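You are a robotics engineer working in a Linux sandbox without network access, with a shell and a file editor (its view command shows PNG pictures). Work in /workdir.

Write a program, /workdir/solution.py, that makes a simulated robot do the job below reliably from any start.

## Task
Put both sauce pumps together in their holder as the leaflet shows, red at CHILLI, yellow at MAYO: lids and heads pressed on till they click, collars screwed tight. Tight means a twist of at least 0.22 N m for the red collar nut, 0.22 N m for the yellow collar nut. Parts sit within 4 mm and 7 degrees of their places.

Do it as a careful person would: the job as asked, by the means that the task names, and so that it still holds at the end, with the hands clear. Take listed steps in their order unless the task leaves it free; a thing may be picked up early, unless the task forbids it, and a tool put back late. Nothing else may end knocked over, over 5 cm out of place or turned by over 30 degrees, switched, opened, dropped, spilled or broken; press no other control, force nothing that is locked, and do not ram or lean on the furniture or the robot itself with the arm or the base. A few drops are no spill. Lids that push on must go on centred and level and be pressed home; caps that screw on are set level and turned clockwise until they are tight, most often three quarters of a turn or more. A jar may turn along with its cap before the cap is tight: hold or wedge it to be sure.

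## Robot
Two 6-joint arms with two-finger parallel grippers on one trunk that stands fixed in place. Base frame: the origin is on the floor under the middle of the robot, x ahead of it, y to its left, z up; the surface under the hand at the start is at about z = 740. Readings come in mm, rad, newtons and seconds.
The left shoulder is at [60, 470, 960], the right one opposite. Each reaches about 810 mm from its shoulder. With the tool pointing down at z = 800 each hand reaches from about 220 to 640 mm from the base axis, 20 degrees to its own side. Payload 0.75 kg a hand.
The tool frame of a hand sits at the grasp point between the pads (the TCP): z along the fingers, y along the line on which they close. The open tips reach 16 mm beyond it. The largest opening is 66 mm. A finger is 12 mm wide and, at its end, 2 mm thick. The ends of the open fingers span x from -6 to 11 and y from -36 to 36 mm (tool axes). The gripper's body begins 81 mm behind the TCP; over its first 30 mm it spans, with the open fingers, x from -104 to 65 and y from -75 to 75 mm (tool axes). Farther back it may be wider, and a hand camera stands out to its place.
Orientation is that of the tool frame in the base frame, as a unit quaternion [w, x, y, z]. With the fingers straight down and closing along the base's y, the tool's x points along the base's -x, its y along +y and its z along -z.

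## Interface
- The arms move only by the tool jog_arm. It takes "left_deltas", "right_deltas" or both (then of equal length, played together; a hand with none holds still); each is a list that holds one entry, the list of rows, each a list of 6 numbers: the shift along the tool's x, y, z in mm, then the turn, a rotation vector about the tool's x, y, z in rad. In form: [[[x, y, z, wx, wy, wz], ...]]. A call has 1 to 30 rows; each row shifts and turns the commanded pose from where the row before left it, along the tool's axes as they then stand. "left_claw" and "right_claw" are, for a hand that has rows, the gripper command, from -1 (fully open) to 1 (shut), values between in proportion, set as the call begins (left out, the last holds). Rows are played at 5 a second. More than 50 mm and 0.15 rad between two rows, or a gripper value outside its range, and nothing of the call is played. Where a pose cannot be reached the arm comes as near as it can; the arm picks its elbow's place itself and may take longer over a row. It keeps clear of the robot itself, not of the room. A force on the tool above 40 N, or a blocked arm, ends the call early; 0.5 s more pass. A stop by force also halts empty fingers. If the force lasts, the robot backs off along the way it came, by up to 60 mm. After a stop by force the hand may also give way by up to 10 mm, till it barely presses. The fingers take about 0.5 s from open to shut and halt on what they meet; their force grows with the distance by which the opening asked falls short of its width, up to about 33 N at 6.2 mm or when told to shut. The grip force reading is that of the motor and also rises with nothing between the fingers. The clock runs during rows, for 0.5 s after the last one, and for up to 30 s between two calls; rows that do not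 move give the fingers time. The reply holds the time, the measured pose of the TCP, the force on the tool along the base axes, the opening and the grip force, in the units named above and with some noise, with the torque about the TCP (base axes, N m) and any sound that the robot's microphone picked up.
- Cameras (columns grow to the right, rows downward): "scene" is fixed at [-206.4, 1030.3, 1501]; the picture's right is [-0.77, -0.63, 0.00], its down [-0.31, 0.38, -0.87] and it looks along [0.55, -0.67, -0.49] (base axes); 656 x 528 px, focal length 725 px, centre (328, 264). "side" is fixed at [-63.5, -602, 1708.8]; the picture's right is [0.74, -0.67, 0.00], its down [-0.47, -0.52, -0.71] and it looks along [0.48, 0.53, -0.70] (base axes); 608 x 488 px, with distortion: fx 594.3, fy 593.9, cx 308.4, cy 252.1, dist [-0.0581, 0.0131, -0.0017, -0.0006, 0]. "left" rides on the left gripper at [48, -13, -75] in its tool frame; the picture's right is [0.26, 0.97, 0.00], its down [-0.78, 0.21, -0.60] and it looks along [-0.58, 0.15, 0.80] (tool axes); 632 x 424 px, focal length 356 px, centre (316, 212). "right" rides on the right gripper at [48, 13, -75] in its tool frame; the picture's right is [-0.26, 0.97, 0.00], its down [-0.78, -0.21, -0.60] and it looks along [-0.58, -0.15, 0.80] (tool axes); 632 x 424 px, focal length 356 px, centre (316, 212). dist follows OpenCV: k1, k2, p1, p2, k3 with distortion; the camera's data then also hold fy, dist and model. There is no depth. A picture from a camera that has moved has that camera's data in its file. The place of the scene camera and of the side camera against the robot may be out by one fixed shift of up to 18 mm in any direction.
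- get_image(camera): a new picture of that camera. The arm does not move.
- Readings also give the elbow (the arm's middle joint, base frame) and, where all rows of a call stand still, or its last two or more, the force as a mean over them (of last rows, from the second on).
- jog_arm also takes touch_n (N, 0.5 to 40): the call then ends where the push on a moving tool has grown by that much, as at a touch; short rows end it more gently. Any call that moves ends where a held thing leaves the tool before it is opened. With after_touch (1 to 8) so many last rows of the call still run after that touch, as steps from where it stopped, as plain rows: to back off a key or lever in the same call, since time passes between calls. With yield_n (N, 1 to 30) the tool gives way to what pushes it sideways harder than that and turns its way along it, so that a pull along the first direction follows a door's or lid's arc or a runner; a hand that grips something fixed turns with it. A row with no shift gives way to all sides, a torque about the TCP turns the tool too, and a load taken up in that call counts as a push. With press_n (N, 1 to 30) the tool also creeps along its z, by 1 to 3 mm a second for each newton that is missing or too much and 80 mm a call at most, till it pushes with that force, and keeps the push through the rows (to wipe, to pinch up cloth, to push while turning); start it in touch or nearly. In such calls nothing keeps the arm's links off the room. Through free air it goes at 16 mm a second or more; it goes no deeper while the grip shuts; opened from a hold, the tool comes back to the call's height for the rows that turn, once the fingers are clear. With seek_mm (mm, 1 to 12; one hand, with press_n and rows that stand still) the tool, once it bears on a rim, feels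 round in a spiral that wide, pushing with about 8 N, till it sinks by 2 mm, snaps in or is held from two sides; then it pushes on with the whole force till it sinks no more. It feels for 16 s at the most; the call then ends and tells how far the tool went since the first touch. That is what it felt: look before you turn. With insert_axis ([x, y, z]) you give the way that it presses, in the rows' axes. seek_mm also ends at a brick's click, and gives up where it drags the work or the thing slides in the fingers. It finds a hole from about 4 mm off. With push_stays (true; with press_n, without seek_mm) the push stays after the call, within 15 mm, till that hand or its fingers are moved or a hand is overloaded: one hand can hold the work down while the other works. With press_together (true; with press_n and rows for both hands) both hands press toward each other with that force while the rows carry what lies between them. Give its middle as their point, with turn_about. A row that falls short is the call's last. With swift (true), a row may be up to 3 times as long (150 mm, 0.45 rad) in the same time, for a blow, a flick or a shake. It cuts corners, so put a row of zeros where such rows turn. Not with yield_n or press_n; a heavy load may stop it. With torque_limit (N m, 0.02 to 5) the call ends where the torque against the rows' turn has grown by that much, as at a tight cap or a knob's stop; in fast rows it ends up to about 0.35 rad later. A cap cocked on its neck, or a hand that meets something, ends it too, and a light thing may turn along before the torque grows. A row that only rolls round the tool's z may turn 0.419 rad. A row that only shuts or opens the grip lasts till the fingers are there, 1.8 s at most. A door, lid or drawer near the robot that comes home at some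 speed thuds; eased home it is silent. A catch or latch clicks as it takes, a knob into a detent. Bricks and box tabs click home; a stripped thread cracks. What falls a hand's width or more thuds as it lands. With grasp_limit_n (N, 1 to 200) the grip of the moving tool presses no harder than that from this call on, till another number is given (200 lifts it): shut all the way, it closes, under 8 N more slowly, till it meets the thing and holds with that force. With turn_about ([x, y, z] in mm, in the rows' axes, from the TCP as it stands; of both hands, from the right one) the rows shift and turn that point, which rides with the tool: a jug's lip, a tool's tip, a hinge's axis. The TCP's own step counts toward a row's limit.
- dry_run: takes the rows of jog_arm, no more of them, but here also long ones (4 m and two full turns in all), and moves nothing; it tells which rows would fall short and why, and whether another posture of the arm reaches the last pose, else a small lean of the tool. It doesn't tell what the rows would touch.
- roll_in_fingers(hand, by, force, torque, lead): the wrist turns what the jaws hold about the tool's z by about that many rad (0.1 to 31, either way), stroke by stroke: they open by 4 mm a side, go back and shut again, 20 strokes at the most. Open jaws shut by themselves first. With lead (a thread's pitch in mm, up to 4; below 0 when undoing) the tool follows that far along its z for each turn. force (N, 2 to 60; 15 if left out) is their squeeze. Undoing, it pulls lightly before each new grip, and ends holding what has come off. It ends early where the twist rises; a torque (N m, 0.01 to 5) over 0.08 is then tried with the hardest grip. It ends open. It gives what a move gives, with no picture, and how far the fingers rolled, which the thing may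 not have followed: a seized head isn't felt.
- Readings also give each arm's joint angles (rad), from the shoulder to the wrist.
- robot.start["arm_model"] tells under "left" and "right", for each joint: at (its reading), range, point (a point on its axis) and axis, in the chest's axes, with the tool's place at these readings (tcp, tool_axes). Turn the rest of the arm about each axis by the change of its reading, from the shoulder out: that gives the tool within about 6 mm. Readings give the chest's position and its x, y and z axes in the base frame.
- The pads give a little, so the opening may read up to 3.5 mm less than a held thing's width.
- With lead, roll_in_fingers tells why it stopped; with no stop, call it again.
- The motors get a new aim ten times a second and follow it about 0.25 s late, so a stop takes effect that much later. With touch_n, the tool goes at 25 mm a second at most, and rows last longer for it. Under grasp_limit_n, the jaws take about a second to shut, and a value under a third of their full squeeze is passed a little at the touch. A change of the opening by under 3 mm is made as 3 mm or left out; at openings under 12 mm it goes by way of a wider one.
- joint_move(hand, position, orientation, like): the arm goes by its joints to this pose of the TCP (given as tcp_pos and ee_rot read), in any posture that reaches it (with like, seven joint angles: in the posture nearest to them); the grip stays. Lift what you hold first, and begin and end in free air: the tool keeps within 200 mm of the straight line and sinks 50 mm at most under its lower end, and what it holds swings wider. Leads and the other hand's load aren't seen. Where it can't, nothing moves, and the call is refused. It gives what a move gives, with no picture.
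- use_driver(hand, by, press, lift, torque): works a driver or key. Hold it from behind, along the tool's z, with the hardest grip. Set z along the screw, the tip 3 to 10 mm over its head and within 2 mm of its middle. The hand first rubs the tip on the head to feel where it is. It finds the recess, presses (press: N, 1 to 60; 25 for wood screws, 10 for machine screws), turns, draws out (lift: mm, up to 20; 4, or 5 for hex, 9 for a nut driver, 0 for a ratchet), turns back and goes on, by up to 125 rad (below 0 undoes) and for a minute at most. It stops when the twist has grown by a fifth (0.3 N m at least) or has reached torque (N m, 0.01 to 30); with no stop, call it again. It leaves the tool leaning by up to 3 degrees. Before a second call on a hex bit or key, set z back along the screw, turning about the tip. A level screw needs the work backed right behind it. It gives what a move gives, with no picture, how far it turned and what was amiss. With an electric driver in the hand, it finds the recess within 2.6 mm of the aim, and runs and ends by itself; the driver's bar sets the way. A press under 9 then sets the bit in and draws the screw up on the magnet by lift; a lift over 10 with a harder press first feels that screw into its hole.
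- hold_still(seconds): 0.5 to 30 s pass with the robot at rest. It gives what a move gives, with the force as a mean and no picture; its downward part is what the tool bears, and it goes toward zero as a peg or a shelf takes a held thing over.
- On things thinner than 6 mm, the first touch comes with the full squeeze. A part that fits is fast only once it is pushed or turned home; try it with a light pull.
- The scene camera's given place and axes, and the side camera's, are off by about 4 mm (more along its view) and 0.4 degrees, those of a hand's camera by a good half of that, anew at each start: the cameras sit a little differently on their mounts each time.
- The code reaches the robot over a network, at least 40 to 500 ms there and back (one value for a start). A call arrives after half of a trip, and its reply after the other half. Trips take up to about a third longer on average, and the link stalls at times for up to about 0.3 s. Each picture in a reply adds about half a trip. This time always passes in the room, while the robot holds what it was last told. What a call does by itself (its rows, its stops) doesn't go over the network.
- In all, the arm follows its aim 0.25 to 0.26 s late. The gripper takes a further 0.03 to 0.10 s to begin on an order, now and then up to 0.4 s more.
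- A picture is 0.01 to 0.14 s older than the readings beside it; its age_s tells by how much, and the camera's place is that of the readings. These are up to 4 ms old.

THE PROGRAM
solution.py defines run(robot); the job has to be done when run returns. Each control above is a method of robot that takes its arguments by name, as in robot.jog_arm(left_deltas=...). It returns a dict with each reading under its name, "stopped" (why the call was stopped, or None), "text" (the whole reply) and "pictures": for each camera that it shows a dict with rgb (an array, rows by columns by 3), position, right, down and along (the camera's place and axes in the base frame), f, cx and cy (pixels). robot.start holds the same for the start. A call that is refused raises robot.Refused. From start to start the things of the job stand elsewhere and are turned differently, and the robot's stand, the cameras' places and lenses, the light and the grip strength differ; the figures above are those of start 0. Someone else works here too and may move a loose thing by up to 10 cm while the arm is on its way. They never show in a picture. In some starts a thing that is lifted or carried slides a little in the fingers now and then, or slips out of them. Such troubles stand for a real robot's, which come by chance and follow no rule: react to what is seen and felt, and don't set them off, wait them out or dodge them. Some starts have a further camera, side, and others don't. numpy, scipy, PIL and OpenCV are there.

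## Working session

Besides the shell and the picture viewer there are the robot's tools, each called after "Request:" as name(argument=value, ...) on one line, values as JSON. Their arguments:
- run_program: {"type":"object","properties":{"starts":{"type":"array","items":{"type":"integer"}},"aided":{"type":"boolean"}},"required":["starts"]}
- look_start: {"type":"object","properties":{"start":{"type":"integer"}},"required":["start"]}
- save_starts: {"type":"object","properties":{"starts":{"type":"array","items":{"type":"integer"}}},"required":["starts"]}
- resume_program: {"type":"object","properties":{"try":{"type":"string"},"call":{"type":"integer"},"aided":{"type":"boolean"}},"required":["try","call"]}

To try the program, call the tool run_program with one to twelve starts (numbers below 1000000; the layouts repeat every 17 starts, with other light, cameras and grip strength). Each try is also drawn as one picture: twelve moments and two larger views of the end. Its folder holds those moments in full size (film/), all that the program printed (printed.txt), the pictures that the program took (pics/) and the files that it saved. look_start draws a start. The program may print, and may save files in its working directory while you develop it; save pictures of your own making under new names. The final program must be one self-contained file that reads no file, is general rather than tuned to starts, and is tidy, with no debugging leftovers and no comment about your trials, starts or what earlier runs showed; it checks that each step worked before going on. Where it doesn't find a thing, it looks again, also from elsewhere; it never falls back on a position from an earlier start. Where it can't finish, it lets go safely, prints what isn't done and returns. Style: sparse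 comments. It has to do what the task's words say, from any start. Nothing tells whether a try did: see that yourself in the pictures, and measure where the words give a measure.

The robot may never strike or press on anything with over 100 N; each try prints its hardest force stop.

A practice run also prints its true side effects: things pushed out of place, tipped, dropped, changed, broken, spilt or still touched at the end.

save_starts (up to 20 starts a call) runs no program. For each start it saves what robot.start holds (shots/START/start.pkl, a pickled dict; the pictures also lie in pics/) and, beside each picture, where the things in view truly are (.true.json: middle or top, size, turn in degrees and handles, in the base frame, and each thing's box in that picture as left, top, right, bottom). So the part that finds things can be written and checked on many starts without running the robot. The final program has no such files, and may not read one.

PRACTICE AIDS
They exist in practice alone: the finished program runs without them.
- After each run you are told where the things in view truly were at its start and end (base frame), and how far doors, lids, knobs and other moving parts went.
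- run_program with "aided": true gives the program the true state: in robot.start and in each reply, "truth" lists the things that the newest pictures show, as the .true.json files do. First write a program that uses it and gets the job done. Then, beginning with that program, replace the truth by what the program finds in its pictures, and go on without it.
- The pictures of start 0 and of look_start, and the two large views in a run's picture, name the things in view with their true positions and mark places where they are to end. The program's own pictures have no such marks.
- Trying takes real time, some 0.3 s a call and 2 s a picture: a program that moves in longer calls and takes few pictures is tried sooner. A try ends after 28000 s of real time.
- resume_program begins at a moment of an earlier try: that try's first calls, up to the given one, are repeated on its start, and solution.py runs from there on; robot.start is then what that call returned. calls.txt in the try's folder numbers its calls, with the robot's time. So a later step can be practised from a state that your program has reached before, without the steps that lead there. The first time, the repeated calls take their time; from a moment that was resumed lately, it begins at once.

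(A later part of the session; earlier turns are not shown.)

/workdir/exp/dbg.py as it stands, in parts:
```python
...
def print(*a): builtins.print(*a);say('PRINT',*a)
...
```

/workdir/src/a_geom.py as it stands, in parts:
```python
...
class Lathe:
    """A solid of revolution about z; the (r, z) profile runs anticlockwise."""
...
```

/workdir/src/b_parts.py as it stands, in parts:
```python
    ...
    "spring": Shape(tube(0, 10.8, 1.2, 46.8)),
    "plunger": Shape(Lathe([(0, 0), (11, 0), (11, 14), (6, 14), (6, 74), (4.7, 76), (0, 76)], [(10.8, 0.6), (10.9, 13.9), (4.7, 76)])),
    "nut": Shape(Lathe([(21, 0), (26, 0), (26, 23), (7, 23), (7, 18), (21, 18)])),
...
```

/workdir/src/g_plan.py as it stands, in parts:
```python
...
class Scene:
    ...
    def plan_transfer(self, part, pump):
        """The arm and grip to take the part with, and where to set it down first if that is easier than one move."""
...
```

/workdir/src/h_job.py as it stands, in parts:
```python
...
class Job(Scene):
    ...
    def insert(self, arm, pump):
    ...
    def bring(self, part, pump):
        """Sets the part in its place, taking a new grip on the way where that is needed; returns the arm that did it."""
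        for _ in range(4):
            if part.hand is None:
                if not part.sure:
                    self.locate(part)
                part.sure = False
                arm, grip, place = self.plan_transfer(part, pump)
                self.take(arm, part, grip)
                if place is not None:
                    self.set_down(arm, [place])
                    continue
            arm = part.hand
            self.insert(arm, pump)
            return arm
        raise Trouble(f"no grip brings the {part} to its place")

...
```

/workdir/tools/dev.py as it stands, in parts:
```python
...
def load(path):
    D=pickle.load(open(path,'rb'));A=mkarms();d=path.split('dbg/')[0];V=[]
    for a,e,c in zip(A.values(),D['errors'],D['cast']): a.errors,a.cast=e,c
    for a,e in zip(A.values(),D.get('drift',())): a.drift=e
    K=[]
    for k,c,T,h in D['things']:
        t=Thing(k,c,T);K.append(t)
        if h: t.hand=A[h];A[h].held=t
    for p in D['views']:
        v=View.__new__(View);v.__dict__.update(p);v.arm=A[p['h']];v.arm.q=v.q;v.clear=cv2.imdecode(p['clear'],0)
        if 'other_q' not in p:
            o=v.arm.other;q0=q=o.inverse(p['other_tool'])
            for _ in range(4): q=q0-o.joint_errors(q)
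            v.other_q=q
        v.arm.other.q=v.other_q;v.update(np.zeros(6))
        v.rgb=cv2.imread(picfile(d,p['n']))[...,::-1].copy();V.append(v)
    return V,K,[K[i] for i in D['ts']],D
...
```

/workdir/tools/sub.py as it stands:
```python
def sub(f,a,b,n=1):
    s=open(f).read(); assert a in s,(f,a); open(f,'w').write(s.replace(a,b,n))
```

```bash
cd /workdir && cat src/f_find.py src/g_plan.py
```

```text
# ---------------------------------------------------------------- finding things

WOOD = np.array([0.2, 0.35])
PROBES = 100
COLOURED = ("jar", "lid", "nut", "head", "plunger")
STOCK = ([("tray", "blue"), ("tray", "blue"), ("leaflet", "grey"), ("holder", "grey")],
         [*itertools.product(COLOURED, WELLS)], [*itertools.product(("barrel", "spring", "ball"), ("grey", "grey"))])
# Large things are known by their footprint, at the heights where all views from above show their colour.
FOOTPRINT_HEIGHTS = {"leaflet": (2, 4), "holder": (53, 55), "jar": (66, 86)}
LYING_TILTS = {"barrel": (86, 78, 98), "spring": (90,), "plunger": (94,)}


def balance_colours(arm, views):
    table = grid(np.arange(260, 400, 10), np.arange(-450, 450, 10), [TABLE])
    shades = np.log(np.concatenate([sample(v.rgb, v.project(table))[v.shows(table)] for v in views if v.arm is arm]) + 6.0)
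    shades = shades[shades[:, 0] <= max(np.log(245), np.quantile(shades[:, 0], 0.1))]
    arm.cast = np.median(shades[:, :2] - shades[:, 1:], 0) - WOOD


def table_spots(pitch):
    xs = np.arange(230, 820, pitch)
    return grid(xs, np.arange(-640, 640, pitch), [TABLE]).reshape(len(xs), -1, 3)


def floor_height(P, things):
    height = np.full(P.shape[:-1], TABLE)
    for tray in (t for t in things if t.kind == "tray"):
        height[(np.abs(unapply(tray.T, P)[..., :2]) < tray.shape.high[:2]).all(-1)] = TABLE + TRAY_FLOOR
    return height


@functools.cache
def probes(kind):
    """Points in the coloured part of a thing, and points just outside it."""
    shape = SHAPES[kind]
    margin = min(3 + 0.15 * shape.reach, 14)
    low, high = shape.low - 2 * margin, shape.high + 2 * margin
    low[2], high[2] = FOOTPRINT_HEIGHTS.get(kind, (low[2], high[2]))
    P = np.random.default_rng(0).uniform(low, high, (20000, 3))
    distance = shape.distance(P * [1, 1, 0] + 2 * Z if kind in FOOTPRINT_HEIGHTS else P)
    if kind == "jar":
        distance = norm(P[:, :2]) - 15
    return P[distance < 0][:PROBES], P[np.abs(distance - 1.1 * margin) < 0.9 * margin][:PROBES]


def rests(kind):
    """The ways a thing may rest on a floor: each a height of its middle, its turns and how loosely it keeps to them."""
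    shape = SHAPES[kind]
    turns = {"leaflet": range(-12, 13, 2), "holder": range(0, 180, 6), "head": range(0, 360, 15)}
    if kind != "barrel":
        yield shape.middle[2] - min(shape.low[2], 0), yaws(turns.get(kind, [0])), STANDING
    if kind == "ball":
        yield shape.high[2] + 8, yaws([0]), STANDING + 3 * np.r_[Z, 0 * Z]
    for tilt in LYING_TILTS.get(kind, ()):
        yield 0.9 * shape.high[0], yaws(range(0, 360, 15)) @ rot(tilt * DEG * Y), LOOSE


def best_views(views, thing, count=7):
    worth = {v: v.shows(apply(thing.place, thing.shape.hull)).mean() / norm(v.eye - thing.middle) for v in views}
    return sorted((v for v in views if worth[v] > 0), key=worth.get, reverse=True)[:count]


def resting_spread(thing):
    if thing.kind == "ball":
        return STANDING + 2 * np.r_[Z, 0 * Z]
    return STANDING if abs(thing.axis[2]) > 0.97 else LOOSE * [0.6, 0.6, 0.2, 0.3, 0.3, 0.6]


def match(thing, spread, views, others, about=None):
    """Fits a roughly placed thing; returns how well it is borne out, from 0 to 1."""
    for scale in (1, 0.5):
        align([thing], scale * thing.freedoms(np.minimum(spread, [99] * 3 + [14 / thing.shape.reach] * 3), about), views, others)
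    share, points = fit({thing: spread}, views, others, (5, 3, 2), slack=(0.7, 0.1 * DEG))[thing]
    reset(views)
    return share * points / (points + 15)


def room(thing, P):
    return thing.shape.distance(unapply(thing.place, P))


def push_out(ball, trays):
    """Moves a ball's estimate out of the table and the trays."""
    radius = ball.shape.high[2]
    for tray in trays * 3:
        gap = room(tray, ball.middle)
        ball.T = shifted(ball.T, max(radius - gap, 0) * unit(room(tray, ball.middle + 0.5 * np.eye(3)) - gap))
    ball.T = shifted(ball.T, max(TABLE + radius - ball.middle[2], 0) * Z)


def gleams(kind, barrel, view):
    """Whether a view down a barrel shows the glint of a ball, or the bright ring of a spring's top coil."""
    height, radii = (77, np.arange(0, 4.6, 0.5)) if kind == "ball" else (113, np.arange(8.5, 10.6, 0.5))
    plane = barrel.at(height) + grid(*[np.arange(-15, 15.1, 0.5)] * 2, [0]).reshape(61, 61, 3)
    shade = np.log(sample(blurred(view.rgb.mean(2), 0.7), view.project(plane)) + 25)
    thin = cv2.morphologyEx(shade, cv2.MORPH_TOPHAT, cv2.getStructuringElement(cv2.MORPH_ELLIPSE, (7, 7)))
    spokes = sample(thin, 30 + 2 * np.multiply.outer(radii, heading(np.arange(0, 360, 10) * DEG)[:, :2])).max(0)
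    return np.quantile(spokes, 0.95 if kind == "ball" else 0.5) > 0.17


class Search:
    """Looks for one more thing in the pixels that the known things leave unexplained."""

    def __init__(self, views, known, kind, colour):
        self.views, self.known, self.kind, self.colour = views, known, kind, colour
        cue = "glitter" if kind in ("ball", "spring") else colour
        self.evidence = [cv2.merge([v.tints[cue] * free, free]) for v in views for free in [v.uncovered(known)]]

    def filled(self, P):
        """How far the views agree that the colour is at each point; a jar shows it on the wall before its axis."""
        cells = np.rint(P.reshape(-1, 3) / 2)
        _, first, back = np.unique(cells @ [1, 1e4, 1e8], return_index=True, return_inverse=True)
        cells, votes = 2 * cells[first], np.zeros((len(first), 2))
        for view, evidence in zip(self.views, self.evidence):
            shown = cells + 40 * unit((view.eye - cells) * [1, 1, 0]) if self.kind == "jar" else cells
            weight = (350 / np.maximum(norm(cells - view.eye), 300)) ** 2
            votes += sample(evidence, view.project(shown), cv2.INTER_NEAREST) * weight[:, None]
        return ((votes[:, 0] / 255 + 0.1) / (votes[:, 1] + 0.4))[back].reshape(P.shape[:-1]) ** 2

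    def scores(self, centres, turns, count):
        inside, outside = probes(self.kind)
        P = (np.r_[inside[:count], outside[:count]] - inside.mean(0)) @ np.swapaxes(turns, -1, -2)
        filled = self.filled(centres[..., None, :] + P)
        return filled[..., :count].mean(-1) - 0.95 * filled[..., count:].mean(-1)

    def tray_guesses(self):
        spots = table_spots(4)
        blue = (self.filled(spots + TRAY_RIM * Z) > 0.06) & (floor_height(spots, self.known) == TABLE)
        patches = ndimage.label(ndimage.binary_opening(ndimage.binary_closing(blue, iterations=3), iterations=2))[0]
        if patches.any():
            patch = spots[patches == np.bincount(patches[patches > 0]).argmax()]
            R = rot(wrap(4 * cv2.minAreaRect(patch[:, :2].astype(np.float32))[2] * DEG) / 4 * Z)
            low, high = np.quantile(patch @ R, [0.005, 0.995], 0)
            for aside in (0, -10, 10):
                yield 1, pose(R @ [low[0] + SHAPES["tray"].high[0], (low[1] + high[1]) / 2 + aside, TABLE], R), STANDING

    def guesses(self):
        shape, inside, found = SHAPES[self.kind], probes(self.kind)[0], []
        core = inside.mean(0)
        spots = table_spots(8 if shape.reach > 65 else 4).reshape(-1, 3)
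        spots[:, 2] = floor_height(spots, self.known)
        for height, turns, spread in rests(self.kind):
            centres = spots + (height + (turns[0] @ (core - shape.middle))[2]) * Z
            likely = self.filled(centres[:, None] + (inside[:5] - core if self.kind in ("lid", "nut") else 0)).mean(1)
            centres = centres[np.argsort(-likely)[:np.clip((likely > 0.2).sum(), 1, max(400, 6 * int(shape.reach)))]]
            rough = self.scores(centres[:, None], turns, 14)
            i, j = np.unravel_index(np.argsort(-rough, None)[:400], rough.shape)
            found += zip(self.scores(centres[i], turns[j], PROBES), centres[i], turns[j], itertools.repeat(spread))
        tried, marks = [], shape.hull if self.kind == "head" else shape.hull * Z
        for score, centre, R, spread in sorted(found, key=lambda f: -f[0]):
            T = pose(centre - R @ core, R)
            if all(norm(apply(T, marks) - other).max() > 12 for other in tried):
                tried.append(apply(T, marks))
                yield score, T, spread

    def best(self):
        """The guess that its colour and edges bear out best, if any."""
        found = [(0.05, None)]
        guesses = self.tray_guesses() if self.kind == "tray" else itertools.islice(self.guesses(), 10)
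        if self.kind == "barrel":
            guesses = [(0.7, t.T @ pose(SOCKET), STANDING) for t in self.known if t.kind == "tray"] + list(guesses)
        for score, T, spread in guesses:
            if 0.72 * score > max(f[0] for f in found):
                thing = Thing(self.kind, self.colour, T)
                share = match(thing, spread, best_views(self.views, thing), self.known)
                if all(room(other, apply(thing.T, probes(self.kind)[0])).mean() > 2 for other in self.known):
                    found.append((score * share, thing))
                    thing.note, thing.marks = found, (score, share)
        return max(found, key=lambda f: f[0])[1]


def label_evidence(T, views, others):
    """How well the two labels show where they would be with the holder at this pose."""
    seen = [[0.25]]
    for colour, x in WELLS.items():
        P = apply(T, grid(x + np.arange(-24, 25, 8), [-60], [22, 28, 34]))
        for view in views:
            if unit(unapply(T, view.eye) + 60 * Y)[1] < -0.15:
                seen.append(sample(view.tints[colour], view.project(P))[view.unhidden(P, others)] / 255)
    return np.concatenate(seen).mean()


def recognise(arms, views):
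    """Calibrates the arms and finds the things, the large ones first."""
    information = calibrate(arms, views)
    for arm in arms:
        balance_colours(arm, views)
    things = []
    for group in STOCK:
        for kind, colour in group:
            thing = Search(views, things, kind, colour).best()
            things += [thing] if thing else []
        spreads = {t: STANDING if t.axis[2] > 0.99 and t.kind != "head" else LOOSE / 3 for t in things}
        fit(spreads, views, reaches=(8, 6, 4, 3, 2), slack=(0.25, 0.05 * DEG), belief=(arms, information / 3))
        reset(views)
    for holder in (t for t in things if t.kind == "holder"):
        others = [t for t in things if t is not holder]
        holder.T = max(holder.T, holder.T @ pose(R=rot(np.pi * Z)), key=lambda T: label_evidence(T, views, others))
    return things


# ---------------------------------------------------------------- planning grips, routes and viewpoints

# Where each part may be gripped: the height on it, its width there, and how far along the tool's z the pads meet it.
GRIPS = {"jar": [(100, 3.1, 4)], "lid": [(23, 37.7, 10)], "ball": [(0, 12.2, 13)], "nut": [(14, 49.3, 10)],
         "barrel": [(125, 37.4, 11), (100, 28.4, 11), (75, 28.4, 11)], "spring": [(38, 20.1, 12.5), (24, 20.1, 12.5)],
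         "plunger": [(66, 10.5, 14), (52, 10.5, 14), (35, 10.5, 14)], "head": [(14, 32.3, 10)]}
JAR_WALL = 40.3
Grip = collections.namedtuple("Grip", "T width opening cost")
Stroke = collections.namedtuple("Stroke", "cost arm grip T angle")
Touch = collections.namedtuple("Touch", "cost arm T width")


def cheapest(plans):
    best = min(plans, key=lambda plan: plan.cost)
    if not np.isfinite(best.cost):
        raise Trouble("no hand has room for the next step")
    return best


def hand_spheres():
    """Spheres that fill the shut hand: x, y, z, radius, and the way each moves as the jaws open."""
    spheres = []
    for z, side in itertools.product((16, 12, 7, 1, -6, -15, -26, -38, -52, -66), (-1, 1)):
        x0, x1, y0, y1 = (np.interp(-z, -FINGER[:, 0], column) for column in FINGER.T[1:])
        r = (y1 - y0) / 2
        spheres.append(grid(np.linspace(x0 + r, x1 - r, 3), [side * (y0 + r)], [z], [r], [side]))
    for box in HAND_BODY:
        r = (box.high - box.low).min() / 2
        axes = [np.linspace(a + r, b - r, int(np.ceil((b - a - 2 * r) / (1.5 * r))) + 1) for a, b in zip(box.low, box.high)]
        spheres.append(grid(*axes, [1.3 * r], [0]))
    return np.concatenate(spheres)


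SPHERES = hand_spheres()


def turns_about(point, rotations):
    return np.array([turned(pose(), R, point) for R in rotations])


SPINS = turns_about(0 * Z, yaws(range(0, 360, 10)))


@functools.cache
def symmetries(kind):
    """The turns in a part's own frame that leave it as it is."""
    tips = {"ball": range(-60, 61, 12), "spring": (0, 180)}.get(kind, [0])
    tips = turns_about(SHAPES[kind].middle * Z, [rot(tip * DEG * Y) for tip in tips])
    return SPINS[:1] if kind == "head" else (SPINS[:, None] @ tips).reshape(-1, 4, 4)


@functools.cache
def grips(kind):
    """All ways to hold a part, as poses of the tool in the part's frame."""
    leans = [0] if kind == "ball" else range(-136, 137, 8) if kind in LYING_TILTS else range(-72, 73, 8)
    walls = (-JAR_WALL, JAR_WALL) if kind == "jar" else [0]
    bearings = (45, 65, 90, 115, 135, 225, 245, 270, 295, 315) if kind == "head" else [0]
    found = []
    for (height, width, pad), lean, wall, yaw, spare in itertools.product(GRIPS[kind], leans, walls, bearings, (22, 11)):
        R = hand_turn(yaw * DEG, lean * DEG, yaw * DEG)
        cost = 11 / spare + 0.2 * (lean < 0) + abs(wall) * (lean / 300) ** 2 + (GRIPS[kind][0][0] - height) / 40
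        found.append((pose([0, wall, height] - R @ [PADS[0], 0, pad], R), width, min(width + spare, OPEN), cost))
    return Grip(*map(np.array, zip(*found)))


def way_out(poses):
    """Upward, as far as the fingers can slide that way past what lies between them."""
    return unit(Z - poses[..., 2:3, 1] * poses[..., :3, 1])


class Scene:
    def __init__(self, arms):
        self.arms, self.things = arms, []

    def all(self, kind):
        return [t for t in self.things if t.kind == kind]

    def home(self, arm):
        return pose((330, 480 * arm.side, 1040), hand_turn())

    def obstacles(self, arm, ignore=()):
        return [t for t in self.things if t.hand is not arm and t not in ignore] + [Thing("trunk", "grey", pose())]

    def limbs_at(self, arm, T, width):
        elbow, wrist, _ = arm.links(arm.inverse(T))
        return [Thing("hand" if width > 2 else "fist", "grey", T), Thing("forearm", "grey", pose(elbow, swing(Z, wrist - elbow)))]

    def limbs(self, arm, claimed=True):
        """An arm as obstacles, with the places that its hand is about to go to."""
        return self.limbs_at(arm, arm.tool, arm.width) + [Thing("hand", "grey", T) for T in claimed * arm.claim]

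    def gaps(self, P, radii, obstacles, horizon):
        """The free room round each sphere, up to the horizon."""
        wall = min([t.T[0, 3] + t.shape.high[0] - 10 for t in self.all("leaflet")], default=np.inf)
        radii = np.broadcast_to(radii, P.shape[:-1])
        gap = np.minimum(np.minimum(P[..., 2] - TABLE, wall - P[..., 0]) - radii, horizon)
        coordinates = np.moveaxis(P, -1, 0).astype(np.float32, order="C")
        low, high = coordinates - (radii + horizon), coordinates + (radii + horizon)
        for thing in obstacles:
            extra = 12 if thing.kind in ("hand", "forearm") else 0
            hull = apply(thing.place, thing.shape.hull)
            near = ((high > hull.min(0)[:, None, None] - extra) & (low < hull.max(0)[:, None, None] + extra)).all(0)
            if near.any():
                gap[near] = np.minimum(gap[near], room(thing, P[near]) - radii[near] - extra)
        return gap

    def hand_gaps(self, arm, poses, opening, obstacles, horizon, loaded=False):
        local = SPHERES[:, :3] + np.multiply.outer(np.broadcast_to(opening, len(poses)) / 2, SPHERES[:, 4:] * Y)
        radii = SPHERES[:, 3]
        if loaded and arm.held:
            load = apply(arm.held.T, np.concatenate([apply(T, solid.skin) for solid, T in arm.held.shape.solids]))
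            local = np.concatenate([local, np.broadcast_to(load, (len(poses), *load.shape))], 1)
            radii = np.r_[radii, np.zeros(len(load))]
        return self.gaps(local @ np.swapaxes(poses[:, :3, :3], 1, 2) + poses[:, None, :3, 3], radii, obstacles, horizon)

    def clearance(self, arm, T, opening):
        return self.hand_gaps(arm, T[None], opening, self.obstacles(arm), 25, True).min()

    def rate(self, arm, poses, opening, rise, obstacles):
        """The cost of coming down to each pose from a height, by joint limits, lean and room."""
        opening, up = np.broadcast_to(opening, poses.shape[:-2]), way_out(poses)
        cost = np.maximum(arm.strain(shifted(poses, -3 * up)), arm.strain(shifted(poses, np.array(rise)[..., None] * up)) / 2)
        lean = np.arccos(np.clip(-poses[..., 2, 2], -1, 1)) / (45 * DEG)
        cost += lean ** 2 + lean ** 4 / 4 + np.where(up[..., 2] > 0.8, 12 * (1 - up[..., 2]), np.inf)
        for height in [h for h in (0, 15, 45, 90) if h <= np.max(rise)]:
            possible = np.isfinite(cost)
            gaps = self.hand_gaps(arm, shifted(poses, height * up)[possible], opening[possible], obstacles, 9)
            tight = np.where(gaps > -1, ((9 - gaps) / 6) ** 3 + 15 * (gaps < 0.5), np.inf)
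            cost[possible] += (tight.max(1) + 0.1 * tight.sum(1)) / (2 if height else 1)
        return cost

    def rate_grips(self, arm, part, grip, T):
        """Tool poses and their costs, for each grip and each turn, with the part resting at this pose."""
        poses = T @ symmetries(part.kind) @ grip.T[..., None, :, :]
        obstacles = self.obstacles(arm, [part]) + [Thing(part.kind, part.colour, T)]
        return poses, self.rate(arm, poses, np.array(grip.opening)[..., None], 60, obstacles)

    def rate_fitting(self, arm, part, grip, pump):
        """The same for letting go of the part in the pump; a head is best set on with its spout already right."""
        seat = pump.seat(part.kind)
        turns = SPINS if part.kind != "ball" else symmetries("ball")
        poses = shifted(seat, UNFASTENED.get(part.kind, 0) * Z) @ turns @ grip.T[..., None, :, :]
        guide, lead, _ = ENTRIES[part.kind][0]
        rise = pump.mouth(guide)[2] - lead - seat[2, 3] + HOVER
        if part.kind in DROPPED_IN:
            tips = finger_sections(0, 1)[:2].reshape(-1, 3)
            lowest = (poses[..., 2, :3] @ tips.T).min(-1) + poses[..., 2, 3]
            drop = pump.mouth(guide)[2] + 2.5 - lowest
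            poses, rise = shifted(poses, drop[..., None] * Z), rise - drop
        cost = self.rate(arm, poses, np.array(grip.opening)[..., None], np.maximum(rise, 45), self.obstacles(arm, [part]))
        return poses, cost + (part.kind == "head") * 0.4 * np.sqrt(np.abs(1 - turns[:, 0, 0]))

    def spare_places(self, part, share=1):
        """Poses of the part on a free spot of the table between the arms: standing, or lying in various directions."""
        spots = grid([290, 320, 350], np.arange(-120, 121, 20), [TABLE + 20])
        free = np.min([room(t, spots) for t in self.things if t is not part], 0)
        spot = spots[(np.minimum(free, part.shape.reach + 60) - 0.2 * np.abs(spots[:, 1])).argmax()]
        turns = [] if part.kind == "barrel" else list(yaws(range(0, 360, 45 if part.kind == "head" else 360)))
        if part.kind == "barrel" or part.kind in LYING_TILTS and abs(part.axis[2]) < 0.5:
            turns += list(yaws(range(0, 360, 30)) @ rot(LYING_TILTS[part.kind][0] * DEG * Y))
        turns = [rot((1 - share) * rotvec(swing(R[:, 2], part.axis))) @ R for R in turns]
        return [pose(np.r_[(spot - R @ part.shape.middle)[:2], TABLE - (part.shape.hull @ R[2]).min()], R) for R in turns]

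    def plan_transfer(self, part, pump):
        """The arm and grip to take the part with, and where to set it down first if that is easier than one move."""
        grip = grips(part.kind)
        taking = np.array([self.rate_grips(arm, part, grip, part.T)[1].min(1) for arm in self.arms]) + grip.cost
        fitting = np.array([self.rate_fitting(arm, part, grip, pump)[1].min(1) for arm in self.arms])
        plans = [(taking + fitting, None)]
        if part.kind != "ball" and plans[0][0].min() > taking.min() + fitting.min() + 2:
            for place in self.spare_places(part):
                there = np.array([self.rate_grips(arm, part, grip, place)[1].min(1) for arm in self.arms]) / 3
                plans.append((taking + there + (there + fitting).min() + 1.5, place))
        cost, place = min(plans, key=lambda plan: plan[0].min())
        if not np.isfinite(cost.min()):
            raise Trouble(f"no grip brings the {part} to its place")
        arm, best = np.unravel_index(cost.argmin(), cost.shape)
        return self.arms[arm], Grip(*(column[best] for column in grip)), place

    def plan_stroke(self, arm, part, angle, beside=()):
        """How the arm best turns a seated part about its axis, by as much of the angle as one stroke can do."""
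        grip, steps = grips(part.kind), np.arange(min(int(abs(angle) / (10 * DEG)), 17) + 2)
        poses = turned(part.T, swing(part.axis, Z), part.at(14)) @ SPINS @ grip.T[:, None]
        cost = self.rate(arm, poses, grip.opening[:, None], 50, [*self.obstacles(arm, [part]), *beside]) + 3 * grip.cost[:, None]
        arcs = (np.arange(len(symmetries(part.kind)))[:, None] + steps * (1 if angle > 0 else -1)) % len(SPINS)
        cost = np.maximum.accumulate(cost[:, arcs], -1)[..., 1:] + 9 / steps[1:]
        best, start, length = np.unravel_index(cost.argmin(), cost.shape)
        angle = np.sign(angle) * min(abs(angle), (length + 1) * 10 * DEG)
        return Stroke(cost.min(), arm, Grip(*(column[best] for column in grip)), poses[best, start], angle)

    def plan_touches(self, arm, centre, radius, width, leans):
        """The best few poses for setting the fingertips down on a circle, pointing to its middle."""
        poses = []
        for toward, lean, flip in grid(np.arange(0, 360, 15), leans, (0, 180)) * DEG:
            R = hand_turn(toward + flip, lean, toward)
            tip = [FINGER[0, 2] * (1 - np.sign(R[2, 0].round(2))) / 2, 0, FINGER[0, 0]]
            poses.append(pose(centre - radius * heading(toward) - R @ tip, R))
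        costs = self.rate(arm, shifted(np.array(poses), 6 * Z), width, 30, self.obstacles(arm))
        return [Touch(costs[k], arm, poses[k], width) for k in np.argsort(costs)[:4]]

    def plan_brace(self, nut, lid, angle):
        """Where one hand bears on the lid so that the other has room to turn the nut."""
        touches = [touch for arm in self.arms for touch in self.plan_touches(arm, lid.at(12), 37, 0, (40, 48, 56, 64))]
        return cheapest([t._replace(cost=t.cost + self.plan_stroke(t.arm.other, nut, angle, self.limbs_at(t.arm, t.T, 0)).cost)
                         for t in touches])

    def route(self, arm, goal, opening):
        """Stops on a free way to the goal, from a few raised and drawn-in copies of both ends."""
        ends = np.array([arm.tool, goal])
        detours = np.array([shifted(T, up * Z - back * unit((T[:3, 3] - arm.shoulder) * [1, 1, 0]))
                            for T in ends for up, back in grid([0, 50, 120, 200], [0, 70, 150])[1:]] + [self.home(arm)])
        stops = np.concatenate([ends, detours[np.isfinite(arm.strain(detours))]])
        obstacles = self.obstacles(arm) + self.limbs(arm.other)
        free = self.hand_gaps(arm, stops, opening, obstacles, 25, True).min(1)
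        least = min(6, free[:2].min() - 1.5)
        stops = stops[free > least]
        q = arm.inverse(stops) * [500, 450, 350, 150, 200, 80]
        lengths, checked = norm(q[:, None] - q) + 60, set()
        while True:
            total, previous = dijkstra(lengths, indices=1, return_predecessors=True)
            if not np.isfinite(total[0]):
                raise Trouble(f"the {arm.name} arm finds no free way")
            way = [0]
            while way[-1] != 1:
                way.append(previous[way[-1]])
            legs = set(itertools.pairwise(way)) - checked
            if not legs:
                return stops[way[1:]]
            for i, j in legs:
                free = self.hand_gaps(arm, arm.sweep(stops[i], stops[j]), opening, obstacles, 25, True).min(1)
                lengths[j, i] += ((25 - free) ** 2).sum() if free.min() > least else np.inf
            checked |= legs

    def viewpoints(self, arm, point, distance, elevation, views=(), ignore=()):
        """Tool poses that show a point in the gap between the fingers, best first, from other sides than the given views."""
        mount = arm.mount[:3, 3]
        sight = unit(24 * Z - mount)
        around, down, roll, far = grid(np.arange(0, 360, 15) * DEG, np.minimum(elevation + np.array([0, 12, 26]) * DEG, 90 * DEG),
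                                       np.arange(0, 360, 30) * DEG, distance * np.array([1, 1.25, 1.6])).T
        R = Rotation.from_euler("ZYZ", np.c_[around, np.pi / 2 + down, roll]).as_matrix() @ swing(sight, Z)
        poses, along = np.tile(pose(), (len(R), 1, 1)), R @ sight
        poses[:, :3, :3], poses[:, :3, 3] = R, point - far[:, None] * along - R @ mount
        cost = arm.strain(poses) + 2 * far / distance + down / (30 * DEG) + 0.15 * norm(arm.inverse(poses) - arm.q)
        for view in views:
            cost += 3 / (0.2 + norm(np.cross(along, unit(point - view.eye)))) + 1 / (0.3 + norm(rotvec(R @ view.tool[:3, :3].T)))
        best = np.argsort(cost)[:min(400, np.isfinite(cost).sum())]
        free = self.hand_gaps(arm, poses[best], OPEN, self.obstacles(arm) + self.limbs(arm.other), 40).min(1)
        steps = np.linspace(0.2, 0.8, 12)
        line = point - (far[:, None] * along)[best, None] * steps[:, None]
        hidden = -self.gaps(line, 20 * (1 - steps), self.obstacles(arm, ignore) + self.limbs(arm.other, False), 0).min(1)
        cost = cost[best] + np.where(free > 20, (40 - free) / 20, np.inf) + hidden / 8
        return poses[best[np.argsort(cost)[:np.isfinite(cost).sum()]]]
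```

```bash
cd /workdir && cp -r src src_bak3 && cat tools/plan.py && cat exp/dbg.py exp/x.py && cat tools/lg.sh && cat src/c_kin.py
```

```text
import sys; sys.path.insert(0,'tools')
from dev import *
lean=lambda T:angle_between(T[:3,2],-Z)/DEG
for s in map(int,sys.argv[1:]):
    S=scene(s);t0=time.process_time();pumps=[Pump(c,S.all('holder')[0]) for c in WELLS];out=[]
    for t in S.all('lid'): t.T=turned(t.T,swing(t.axis,Z),t.middle)
    for t in S.all('ball'): push_out(t,S.all('tray'))
    for kind in SEATS:
        for p in pumps:
            ps=[t for t in S.all(kind) if t.colour in(p.colour,'grey') and not any(t in q.parts.values() for q in pumps)]
            side=np.sign(p.mouth('holder')[1]-p.holder.T[1,3]);part=max(ps,key=lambda t:side*t.middle[1]);txt=f'{p.colour[0]}{kind[:4]}'
            if kind=='spring' and abs(part.axis[2])<.5 and part.axis[0]>0: part.T=part.T@symmetries(kind)[1]
            try:
              for leg in range(3):
                arm,g,place=S.plan_transfer(part,p)
                P,c=S.rate_grips(arm,part,g,part.T);G=P[c.argmin()];gap=S.hand_gaps(arm,G[None],g.opening,S.obstacles(arm),20).min()
                n1=len(S.route(arm,shifted(G,45*Z),66))
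                arm.q=arm.joints_for(shifted(G,60*Z));part.T=inv(g.T);part.hand=arm;arm.held=part
                P,c2=S.rate_fitting(arm,part,g,p) if place is None else S.rate_grips(arm,part,g,place);F=P[c2.argmin()]
                up=p.mouth(ENTRIES[kind][0][0])[2]+HOVER-apply(F@part.T,part.shape.hull)[:,2].min() if place is None else 25
                n2=len(S.route(arm,shifted(F,up*Z),g.width));arm.q=arm.joints_for(shifted(F,up*Z))
                txt+=f' {arm.name[0].upper()}{lean(G):.0f}>{lean(F):.0f} g{gap:.0f} c{c.min()+c2.min():.0f} r{n1}{n2}'
                if place is None:
                    arm.claim=[F];m=p.mouth(ENTRIES[kind][0][0])+10*Z
                    class V: eye=apply(arm.tool,arm.mount[:3,3])
                    A=S.viewpoints(arm.other,m,190,10*DEG,[V],[part,*p.parts.values()]);S.route(arm.other,A[0],66)
                    class W: eye=apply(A[0],arm.other.mount[:3,3])
                    B=S.viewpoints(arm.other,m,190,10*DEG,[V,W],[part,*p.parts.values()]);e2=apply(B[0],arm.other.mount[:3,3]);arm.claim=[]
                    txt+=f' o{norm(W.eye-m):.0f}/{90-angle_between(W.eye-m,Z)/DEG:.0f}/{angle_between(W.eye-m,e2-m)/DEG:.0f}'
                part.hand=arm.held=None;part.T=p.seat(kind) if place is None else place
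                arm.q=arm.joints_for(shifted(F,45*Z));S.route(arm,S.home(arm),g.opening);arm.q=arm.joints_for(S.home(arm))
                if place is None: break
            except (Trouble,IndexError) as e:
                txt+=f' !!! {e}'
                for a in S.arms: a.q=a.joints_for(S.home(a));a.held=None;a.claim=[]
            part.hand=None;part.T=p.seat(kind);p.parts[kind]=part;out.append(txt)
    print('==',s%17,f'{time.process_time()-t0:.0f}s','; '.join(out),flush=True)


# ======== debugging only
import pickle, sys, time, traceback, builtins, resource
np.set_printoptions(suppress=True,linewidth=200,precision=1)
LOG=open('log.txt','w',buffering=1);DEPTH=[0];STATE=dict(truth=None,t=0,n=0,pics=0,fits=0);CALLS=[]
def say(*a): builtins.print(f"{STATE['n']:4d} "+' '*DEPTH[0],*a,file=LOG)
def print(*a): builtins.print(*a);say('PRINT',*a)
def extra(r): return [t for t in r['text'].split('\n') if not t.startswith(('time','left_','right_','chest','left joints','right joints','stop'))]
def lean_of(a): return angle_between(a.tool[:3,2],-Z)/DEG
def truth_of(t):
    c=[x for x in STATE['truth'] or [] if x['name'].endswith(t.kind) and (t.colour not in WELLS or x['name'].startswith(t.colour))]
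    if not c: return ''
    x=min(c,key=lambda x:norm(np.array(x['centre'])-t.middle));return f"truth d{np.array(x['centre'])-t.middle} y{x['yaw']:.0f} t{x['tilt']}"
_call=Arm.call
def call(self,control,**k):
    r=_call(self,control,**k);STATE.update(t=r['time'])
    if r.get('truth'): STATE['truth']=r['truth']
    if control=='get_image': return r
    if extra(r) or r['stopped']: say('!!',self.name,control,r['stopped'],extra(r),self.tool[:3,3],self.width)
    CALLS.append(dict(n=STATE['n'],h=self.name,aim=self.inverse(self.aim),q=self.q,F=self.force,M=self.torque,t=r['time'],w=self.width,way=self.way,trim=self.trim.copy(),by=[f.name for f in traceback.extract_stack()[-9:-2] if f.name!='g']))
    if STATE.get('verbose'): say('  >',self.tool[:3,3],self.force,self.torque*100,self.width,*[truth_of(t) for t in STATE['verbose']])
    return r
Arm.call=call
_look=Arm.look
def look(self):
    v=_look(self);v.n=STATE['n'];return v
Arm.look=look
def pack(v): return dict(n=v.n,h=v.arm.name,q=v.q,mount=v.mount,f=v.f,centre=v.centre,other_q=v.other_q,clear=cv2.imencode('.png',v.clear)[1])
def crop(v,ts,things,n=300):
    t=ts[0];u=v.project(apply(v.frame_of(t)@t.T,t.shape.hull));u=np.clip(u,0,[632,424]);c=(u.min(0)+u.max(0))/2;s=n/((u.max(0)-u.min(0)).max()*1.3+70)
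    M=np.array([[-s,0,n/2+s*c[0]],[0,-s,n/2+s*c[1]]]);o=cv2.warpAffine((255*(v.rgb[...,::-1]/255)**.7).astype(np.uint8),M,(n,n),flags=cv2.INTER_CUBIC)
    for t,col in zip(ts,[(0,255,0)]+[(255,255,0)]*9):
        for x in v.outline(t,things,6)[1]: cv2.circle(o,tuple(np.rint((M[:,:2]@x+M[:,2])*16).astype(int)),11,col,-1,cv2.LINE_AA,4)
    cv2.putText(o,str(v.n),(3,14),0,.5,(255,0,255),1);return o
def snapshot(tag,ts,views,before):
    J=STATE['job'];os.makedirs('dbg',exist_ok=True);name=f"dbg/{STATE['n']:04d}_{tag}_{ts[0].kind}"
    if views: cv2.imwrite(name+'.jpg',np.hstack([crop(v,ts,J.things) for v in views[:3]]))
    pickle.dump(dict(views=[pack(v) for v in views],errors=[a.errors for a in J.arms],cast=[a.cast for a in J.arms],drift=[a.drift for a in J.arms],ts=[J.things.index(t) for t in ts],before=before,
        things=[(t.kind,t.colour,t.T,t.hand and t.hand.name) for t in J.things],truth=STATE['truth']),open(name+'.pkl','wb'))
_fit,_match=fit,match
def fit(spreads,views,*a,**k):
    by=sys._getframe(1).f_code.co_name;r=_fit(spreads,views,*a,**k)
    if by=='track': by=sys._getframe(2).f_code.co_name
    if by not in('match','recognise'):
        B=STATE['before'];J=STATE['job']
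        say('fit',' | '.join(f"{t.kind} {r[t][0]:.2f}/{r[t][1]:.0f} d{offset(t.T,B[J.things.index(t)])/[1,1,1,DEG,DEG,DEG]}" for t in spreads),'slack',*[v.slack[:3] for v in views]);snapshot(by,list(spreads),views,B)
        if STATE['truth']: say('   ',' | '.join(f"{t.kind} T{angle_between(t.axis,Z)/DEG:.0f} {truth_of(t)}" for t in spreads))
    return r
def match(t,spread,views,*a,**k):
    by=sys._getframe(1).f_code.co_name;b=t.T;r=_match(t,spread,views,*a,**k)
    if by!='best':
        say(f'match {t} {r:.2f} d{offset(t.T,b)/[1,1,1,DEG,DEG,DEG]}',truth_of(t))
        if by=='confirm': snapshot(by,[t],views,STATE['before'])
    return r
_gl=gleams
def gleams(k,b,v):
    q=np.quantile;o=[]
    def f(*a): o.append(q(*a));return o[-1]
    np.quantile=f
    try: _gl('ball',b,v);_gl('spring',b,v)
    finally: np.quantile=q
    say('gleams',k,[round(float(x),2) for x in o]);return _gl(k,b,v)
def wrap_method(cls,name,after=None):
    f=getattr(cls,name)
    def g(self,*a,**k):
        if name=='install' and a[0].kind==globals().get('STOP_AT'): raise Trouble('stop')
        if name in('install','feed','fasten','insert','tighten'): save(self,name)
        if cls.__name__=='Job': STATE['job']=self;STATE['before']=[t.T for t in self.things]
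        args=' '.join(x.name if isinstance(x,Arm) else str(x) for x in a if isinstance(x,(Arm,Thing,str,int,float)))
        if not after: say(name,args,f"[t={STATE['t']:.0f}]" if DEPTH[0]==0 else '')
        DEPTH[0]+=1;n=STATE['n']
        if name in VERBOSE:
            t=a[0] if isinstance(a[0],Thing) else a[0].held;STATE['verbose']=[x for x in self.things if t and x.colour==t.colour and x.kind in(t.kind,'lid')]
        try: r=f(self,*a,**k)
        finally:
            DEPTH[0]-=1
            if name in VERBOSE: STATE['verbose']=None
        if after: say(name,args,f"({STATE['n']-n})",after(self,a,k,r))
        return r
    setattr(cls,name,g)
VERBOSE=('tighten','press')
for _n in 'install fasten locate take set_down insert feed press screw tighten survey back_off press_home aim_spout'.split():
    if hasattr(Job,_n): wrap_method(Job,_n)
wrap_method(Job,'inspect',lambda s,a,k,r:f'lean {lean_of(a[0]):.0f}')
wrap_method(Job,'confirm',lambda s,a,k,r:r)
wrap_method(Job,'check_seat',lambda s,a,k,r:f'{r} {offset(a[1].T,a[2].seat(a[1].kind))/[1,1,1,DEG,DEG,DEG]}')
wrap_method(Job,'begin',lambda s,a,k,r:f'{a[0].arm.name} {a[0].angle/DEG:.0f} lean {lean_of(a[0].arm):.0f}')
wrap_method(Job,'touch',lambda s,a,k,r:f'{a[0].arm.name} lean {lean_of(a[0].arm):.0f}')
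wrap_method(Job,'shut',lambda s,a,k,r:a[0].width)
wrap_method(Arm,'dip',lambda s,a,k,r:f'{r:.1f} F{s.force} '+(truth_of(s.held) if s.held else ''))
wrap_method(Job,'reach_round',lambda s,a,k,r:f'lean {lean_of(a[0]):.0f} miss {a[0].miss(a[1],10*Z)[:3]}')
wrap_method(Arm,'settle',lambda s,a,k,r:s.miss(a[0],a[1] if len(a)>1 else 16*Z)/[1,1,1,DEG,DEG,DEG])
wrap_method(Arm,'descend',lambda s,a,k,r:f'{s.miss(a[0],a[1])[:3]} F{s.force} '+(truth_of(s.held) if s.held else ''))
wrap_method(Search,'best',lambda s,a,k,r:f'{r} {r.middle} {np.round(sorted(-100*f[0] for f in r.note)[:3])}' if r else None)
def save(J,tag):
    os.makedirs('state',exist_ok=True)
    pickle.dump(dict(arms=[{k:v for k,v in vars(a).items() if k not in('other','held','robot')} for a in J.arms],
        things=[(t.kind,t.colour,t.T,t.sure,t.hand and t.hand.name,t.grip and tuple(t.grip)) for t in J.things],fast=[t.fast for t in J.things],
        pumps=[{k:J.things.index(t) for k,t in p.parts.items()} for p in J.pumps]),open(f"state/{STATE['n']}_{tag}.pkl",'wb'))
def restore(robot,path):
    D=pickle.load(open('/workdir/'+path,'rb'));robot.start=pickle.load(open('/workdir/shots/2/start.pkl','rb'));J=Job(robot);A={a.name:a for a in J.arms}
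    for a,d in zip(J.arms,D['arms']): vars(a).update(d)
    for k,c,T,sure,h,g in D['things']:
        t=Thing(k,c,T);t.sure,t.hand,t.grip=sure,A.get(h),g and Grip(*g);J.things.append(t)
        if h: A[h].held=t
    for t,f in zip(J.things,D.get('fast',())): t.fast=f
    J.holder=J.all('holder')[0];J.pumps=[Pump(c,J.holder) for c in WELLS]
    for p,d in zip(J.pumps,D['pumps']): p.parts={k:J.things[i] for k,i in d.items()}
    STATE.update(n=int(path.split('/')[-1].split('_')[0]),job=J,before=[t.T for t in J.things]);return J
class Counted:
    def __init__(s,robot): s.real,s.start,s.Refused=robot,robot.start,robot.Refused
    def __getattr__(s,name):
        def f(**k):
            STATE['n']+=1;return getattr(s.real,name)(**k)
        return f
_run=run
def run(robot):
    robot=Counted(robot)
    if globals().get('RESUME') and _run.__name__=='run':
        J=restore(robot,RESUME);J.take_stock=lambda:None;globals()['Job']=lambda r:J
    try: _run(robot)
    except Exception as e: say(traceback.format_exc());builtins.print("CRASH",repr(e))
    finally:
        pickle.dump(CALLS,open('calls.pkl','wb'));say(f"END t={STATE['t']:.0f} cpu={time.process_time():.0f} mem={resource.getrusage(0).ru_maxrss//1024}")
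_bo=Job.back_off;TR=[0]
def back_off(self,*a):
    TR[0]+=1
    if TR[0]>9 or STATE['n']>2600: raise SystemError('too many troubles')
    _bo(self,*a)
Job.back_off=back_off
#!/bin/bash
# lg.sh run from to [width]: squeezed log lines between two call numbers
awk -v a=$2 -v b=$3 '$1+0>=a && $1+0<=b' /workdir/runs/$1/log.txt | sed 's/ slack.*//; s/\[ */[/g; s/ *\]/]/g; s/  */ /g; s/truth d/T/g; s/\.[0-9]\{5,\}//g' | sed 's/^ //' | cut -c1-${4:-150}


# ---------------------------------------------------------------- arm and hand model

UPPER_ARM, FOREARM, HAND = np.array([59.55, 0, 300]), 300.0, 199.8
JOINT_LOW = np.array([-160, -60, 27, -158, 12, -158]) * DEG
JOINT_HIGH = np.array([160, 67, 160, 158, 122, 158]) * DEG
OPEN, PADS = 66.0, np.array([3.5, 0, 10])
# Sections of a finger: z, its x range, and its inner and outer y beyond half the opening.
FINGER = np.array([(16.5, 0, 8.5, 0, 1.5), (0, -8, 11, 1.4, 8.5), (-20, -17, 15, 3.1, 17), (-33, -23, 19, 4.2, 22),
                   (-41, -26, 27, 4.9, 24.5), (-50, -30, 29.5, 5.7, 26.5), (-59, -26, 25, 6.5, 27), (-75, -22, 19, 6.5, 27)])
HAND_BODY = [Box((-25, -76, -102), (18, 76, -74)), Box((18, -36, -125), (68, 36, -70)),
             Box((-112, -25, -138), (-35, 25, -92)), Box((-40, -32, -230), (30, 32, -100))]
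SHAPES["hand"] = Shape(*HAND_BODY, Box((-30, -60, -75), (30, 60, -20)), Box((-17, -45, -20), (15, 45, 17)))
SHAPES["fist"] = Shape(*HAND_BODY, Box((-30, -27, -75), (30, 27, -20)), Box((-17, -17, -20), (15, 17, 0)), Box((-8, -9, 0), (11, 9, 17)))
SHAPES["forearm"] = Shape(tube(0, 45, -30, FOREARM))
SHAPES["trunk"] = Shape(Box((-500, -700, 0), (180, 700, 840)))


def finger_sections(width, side):
    return np.array([[(x, side * (width / 2 + y), z) for x in (x0, x1) for y in (y0, y1)] for z, x0, x1, y0, y1 in FINGER])


class Kinematics:
    """One arm. errors: six joint offsets, two sags under the hand's weight, six for the camera's mount.

    drift is what is left of the hand's error at the place where it is fitting a part.
    """

    SPREAD = np.r_[np.array([1, 0.5, 0.5, 3, 3, 3, 0.2, 0.2]) * DEG, [1.5] * 3, [0.2 * DEG] * 3]

    def __init__(self, shoulder):
        self.shoulder = np.asarray(shoulder, float)
        self.errors, self.drift, self.q = np.zeros(14), np.zeros(3), np.zeros(6)

    @property
    def tool(self):
        return self.true_tool(self.q)

    def links(self, q):
        upper = rot(q[0] * Z) @ rot(q[1] * Y)
        fore = upper @ rot(q[2] * Y)
        elbow = self.shoulder + upper @ UPPER_ARM
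        return elbow, elbow + FOREARM * fore[:, 2], fore @ rot(q[3] * Z) @ rot(q[4] * Y) @ rot(q[5] * Z)

    def forward(self, q):
        _, wrist, R = self.links(q)
        return pose(wrist + HAND * R[:, 2], R)

    def inverse(self, T):
        """Joint angles for one pose or a stack of poses; out of reach, the elbow comes out straight."""
        x, y, z = np.moveaxis(T[..., :3, 3] - HAND * T[..., :3, 2] - self.shoulder, -1, 0)
        upper, crook = norm(UPPER_ARM), np.arctan2(UPPER_ARM[0], UPPER_ARM[2])
        bend = np.arccos(np.clip((x * x + y * y + z * z - upper ** 2 - FOREARM ** 2) / (2 * upper * FOREARM), -1, 1))
        rise = np.arctan2(np.hypot(x, y), z) - np.arctan2(FOREARM * np.sin(bend), upper + FOREARM * np.cos(bend))
        yaw, pitch = np.arctan2(y, x), np.asarray(rise + bend)[..., None]
        side = heading(yaw + np.pi / 2)
        along = heading(yaw) * np.sin(pitch) + Z * np.cos(pitch)
        M = np.stack([np.cross(side, along), side, along], -2) @ T[..., :3, :3]
        return np.stack([yaw, rise - crook, bend + crook, np.arctan2(M[..., 1, 2], M[..., 0, 2]),
                         np.arccos(np.clip(M[..., 2, 2], -1, 1)), np.arctan2(M[..., 2, 1], -M[..., 2, 0])], -1)

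    def strain(self, T):
        """A cost for coming near the joints' limits, infinite beyond them."""
        q = self.inverse(T) - self.errors[:6]
        margin = np.minimum(q - JOINT_LOW, JOINT_HIGH - q) / DEG
        return np.where(margin > 0, np.exp(-np.abs(margin) / [8, 3, 12, 8, 8, 8]), np.inf) @ [1, 1, 2.5, 1, 1, 1]

    def joint_errors(self, q, errors=None):
        errors = self.errors if errors is None else errors
        elbow, wrist, R = self.links(q)
        weight = np.cross(Z, R[:, 2])
        loads = weight @ unit(wrist - elbow), weight @ R @ rot(-q[5] * Z)[:, 1]
        return errors[:6] + np.r_[0, 0, 0, errors[6:8] * loads, 0]

    def true_tool(self, q, errors=None):
        return shifted(self.forward(q + self.joint_errors(q, errors)), self.drift)

    def true_camera(self, q, mount, errors=None):
        errors = self.errors if errors is None else errors
        return self.true_tool(q, errors) @ nudged(mount, errors[8:])

    def jacobian(self, q):
        T = self.forward(q)
        return np.array([offset(self.forward(q + 1e-4 * d), T) for d in np.eye(6)]).T / 1e-4
```

```bash
cd /workdir && python3 - <<'E'
import sys; sys.path.insert(0,'tools')
from sub import sub
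sub('src/b_parts.py','Lathe([(0, 0), (11, 0), (11, 14), (6, 14), (6, 74), (4.7, 76), (0, 76)], [(10.8, 0.6), (10.9, 13.9), (4.7, 76)])',
 'Lathe([(0, 0.6), (10.8, 0.6), (10.9, 13.9), (6, 13.9), (6, 74), (4.7, 76), (0, 76)],\n                           [(10.8, 0.6), (10.9, 13.9), (4.7, 76)])')
sub('src/g_plan.py','def plan_transfer(self, part, pump):','def plan_transfer(self, part, pump, set_downs):')
sub('src/g_plan.py','''[1].min(1) for arm in self.arms]) / 3
                plans.append((taking + there + (there + fitting).min() + 1.5, place))''','''[1].min(1) for arm in self.arms])
                plans.append((taking + there / 3 + (there + grip.cost + fitting).min() + 0.5 + 3 * set_downs, place))''')
sub('src/h_job.py','''        for _ in range(4):
            if part.hand is None:''','''        for set_downs in range(4):
            if part.hand is None:''')
sub('src/h_job.py','self.plan_transfer(part, pump)','self.plan_transfer(part, pump, set_downs)')
sub('tools/plan.py','S.plan_transfer(part,p)','S.plan_transfer(part,p,leg)')
E
tools/build.sh exp/dbg.py exp/x.py; cat tools/dev.py | head -60; (python3 tools/plan.py 102 103 104 105 106 107 108 109 110 > /tmp/p1.txt 2>&1 &  python3 tools/plan.py 111 112 113 114 115 116 117 118 > /tmp/p2.txt 2>&1; wait); cat /tmp/p1.txt /tmp/p2.txt | python3 -c "
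import sys,re
for l in sys.stdin:
    p=l.strip().split('; ');print(p[0][:10],'; '.join(re.sub(r' r\d\d| o[\d/]+','',x) for x in p if re.search('barr|spri|plun|!!!',x)))"
```

```text
import sys,glob,pickle,time
sys.path.insert(0,'tools')
for _f in sorted(glob.glob('src/[a-z]_*.py')): exec(compile(open(_f).read(),_f,'exec'))
from mont import mont
from lay import things as lay_things
np.set_printoptions(suppress=True,linewidth=170,precision=2)
def truth_things(ts):
    out=[]
    for t in ts:
        k=t['name'].split()[-1];c=t['name'].split()[0];c=c if c in('red','yellow') else 'grey'
        if t['tilt']>10 and k!='ball': continue
        R=rot(t['yaw']*DEG*Z);p=np.array(t['centre'])-R@SHAPES[k].middle
        p[2]=t['foot_top_z'][0] if k!='ball' else p[2]
        out.append(Thing(k,c,pose(p,R)))
    return out
def draw(v,things,s=1,mask=True):
    o=cv2.resize(v.rgb[...,::-1],None,fx=s,fy=s,interpolation=cv2.INTER_CUBIC)
    if mask: cv2.drawContours(o,[c*s for c in cv2.findContours(v.clear,cv2.RETR_LIST,cv2.CHAIN_APPROX_SIMPLE)[0]],-1,(255,0,255))
    for t in things:
        for u in v.outline(t,things)[1]: cv2.circle(o,tuple(np.rint(((u+.5)*s-.5)*16).astype(int)),10 if s<3 else 16,(0,255,0),-1,cv2.LINE_AA,4)
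    return o
def crop(v,t,things,n=400):
    u=v.project(apply(v.frame_of(t)@t.T,t.shape.hull));c=(u.min(0)+u.max(0))/2;s=n/((u.max(0)-u.min(0)).max()*1.05+10)
    M=np.array([[-s,0,n/2+s*c[0]],[0,-s,n/2+s*c[1]]]);o=cv2.warpAffine(v.rgb[...,::-1].copy(),M,(n,n),flags=cv2.INTER_CUBIC)
    for x in v.outline(t,things,5)[1]: cv2.circle(o,tuple(np.rint((M[:,:2]@x+M[:,2])*16).astype(int)),14,(0,255,0),-1,cv2.LINE_AA,4)
    return o
def crop2(v,ts,things,n=500,pad=40):
    t=ts[0];u=v.project(apply(v.frame_of(t)@t.T,t.shape.hull));u=np.clip(u,0,[632,424]);c=(u.min(0)+u.max(0))/2;s=n/((u.max(0)-u.min(0)).max()*1.1+pad)
    M=np.array([[-s,0,n/2+s*c[0]],[0,-s,n/2+s*c[1]]]);o=cv2.warpAffine((255*(v.rgb[...,::-1]/255)**.7).astype(np.uint8),M,(n,n),flags=cv2.INTER_CUBIC)
    for t,col in zip(ts,[(0,255,0)]+[(255,255,0)]*9):
        for x in v.outline(t,things,5)[1]: cv2.circle(o,tuple(np.rint((M[:,:2]@x+M[:,2])*16).astype(int)),13,col,-1,cv2.LINE_AA,4)
    return o
def mkarms():
    A={'left':Kinematics((60,470,960)),'right':Kinematics((60,-470,960))}
    for n,a in A.items(): a.cast=np.zeros(2);a.name=n;a.held=None;a.width=66;a.claim=[];a.side=np.sign(a.shoulder[1]);a.other=A['left' if n=='right' else 'right']
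    return A
def canon(side,j):
    s=-1 if side=='left' else 1
    return np.array([s*j[0],j[1],j[3],s*j[4],j[5],s*j[6]])
def shots(run,cal=2):
    A=mkarms();(A['left'].errors,A['right'].errors),_=pickle.load(open(f'runs/cal{cal}.pkl','rb'))
    out=[]
    for s in pickle.load(open(f'runs/{run}/shots.pkl','rb')):
        v=View(s['im'],A[s['h']],s['q'],s['w']);v.truth=s['truth'];v.tag=s['tag'];out.append(v)
    return out
def tt(v,kind,near):
    T=[t for t in truth_things(v.truth) if t.kind not in('tray','leaflet')]
    return min((t for t in T if t.kind==kind),key=lambda t:norm(t.middle-near)),T
def survey_views(s,errors=None):
    A=mkarms();arms=list(A.values())
    if errors is not None: arms[0].errors,arms[1].errors=errors
    S=pickle.load(open(glob.glob(f'runs/*_start{s}/shots.pkl')[0],'rb'))[:20]
    return arms,[mkview(A,x) for x in S]
def mkview(A,x):
    a=A[x['h']];a.q,a.width,a.other.q,a.other.width=x['q'],x['w'],x['q2'],x.get('w2',66);return View(x['im'],a)
SC=np.r_[[DEG]*8,1,1,1,[DEG]*3]
def scene(s):
    e,c,T=pickle.load(open(f'runs/scene{s}.pkl','rb'))
    st=pickle.load(open('shots/2/start.pkl','rb'))
    class Rb: start=st
Traceback  
File "/wor 
A=S.viewpo 
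File "src/ 
cost += 3  
^^^^^^^^^ 
AttributeE 
Traceback  
File "/wor 
A=S.viewpo 
File "src/ 
cost += 3  
^^^^^^^^^ 
AttributeE 
```

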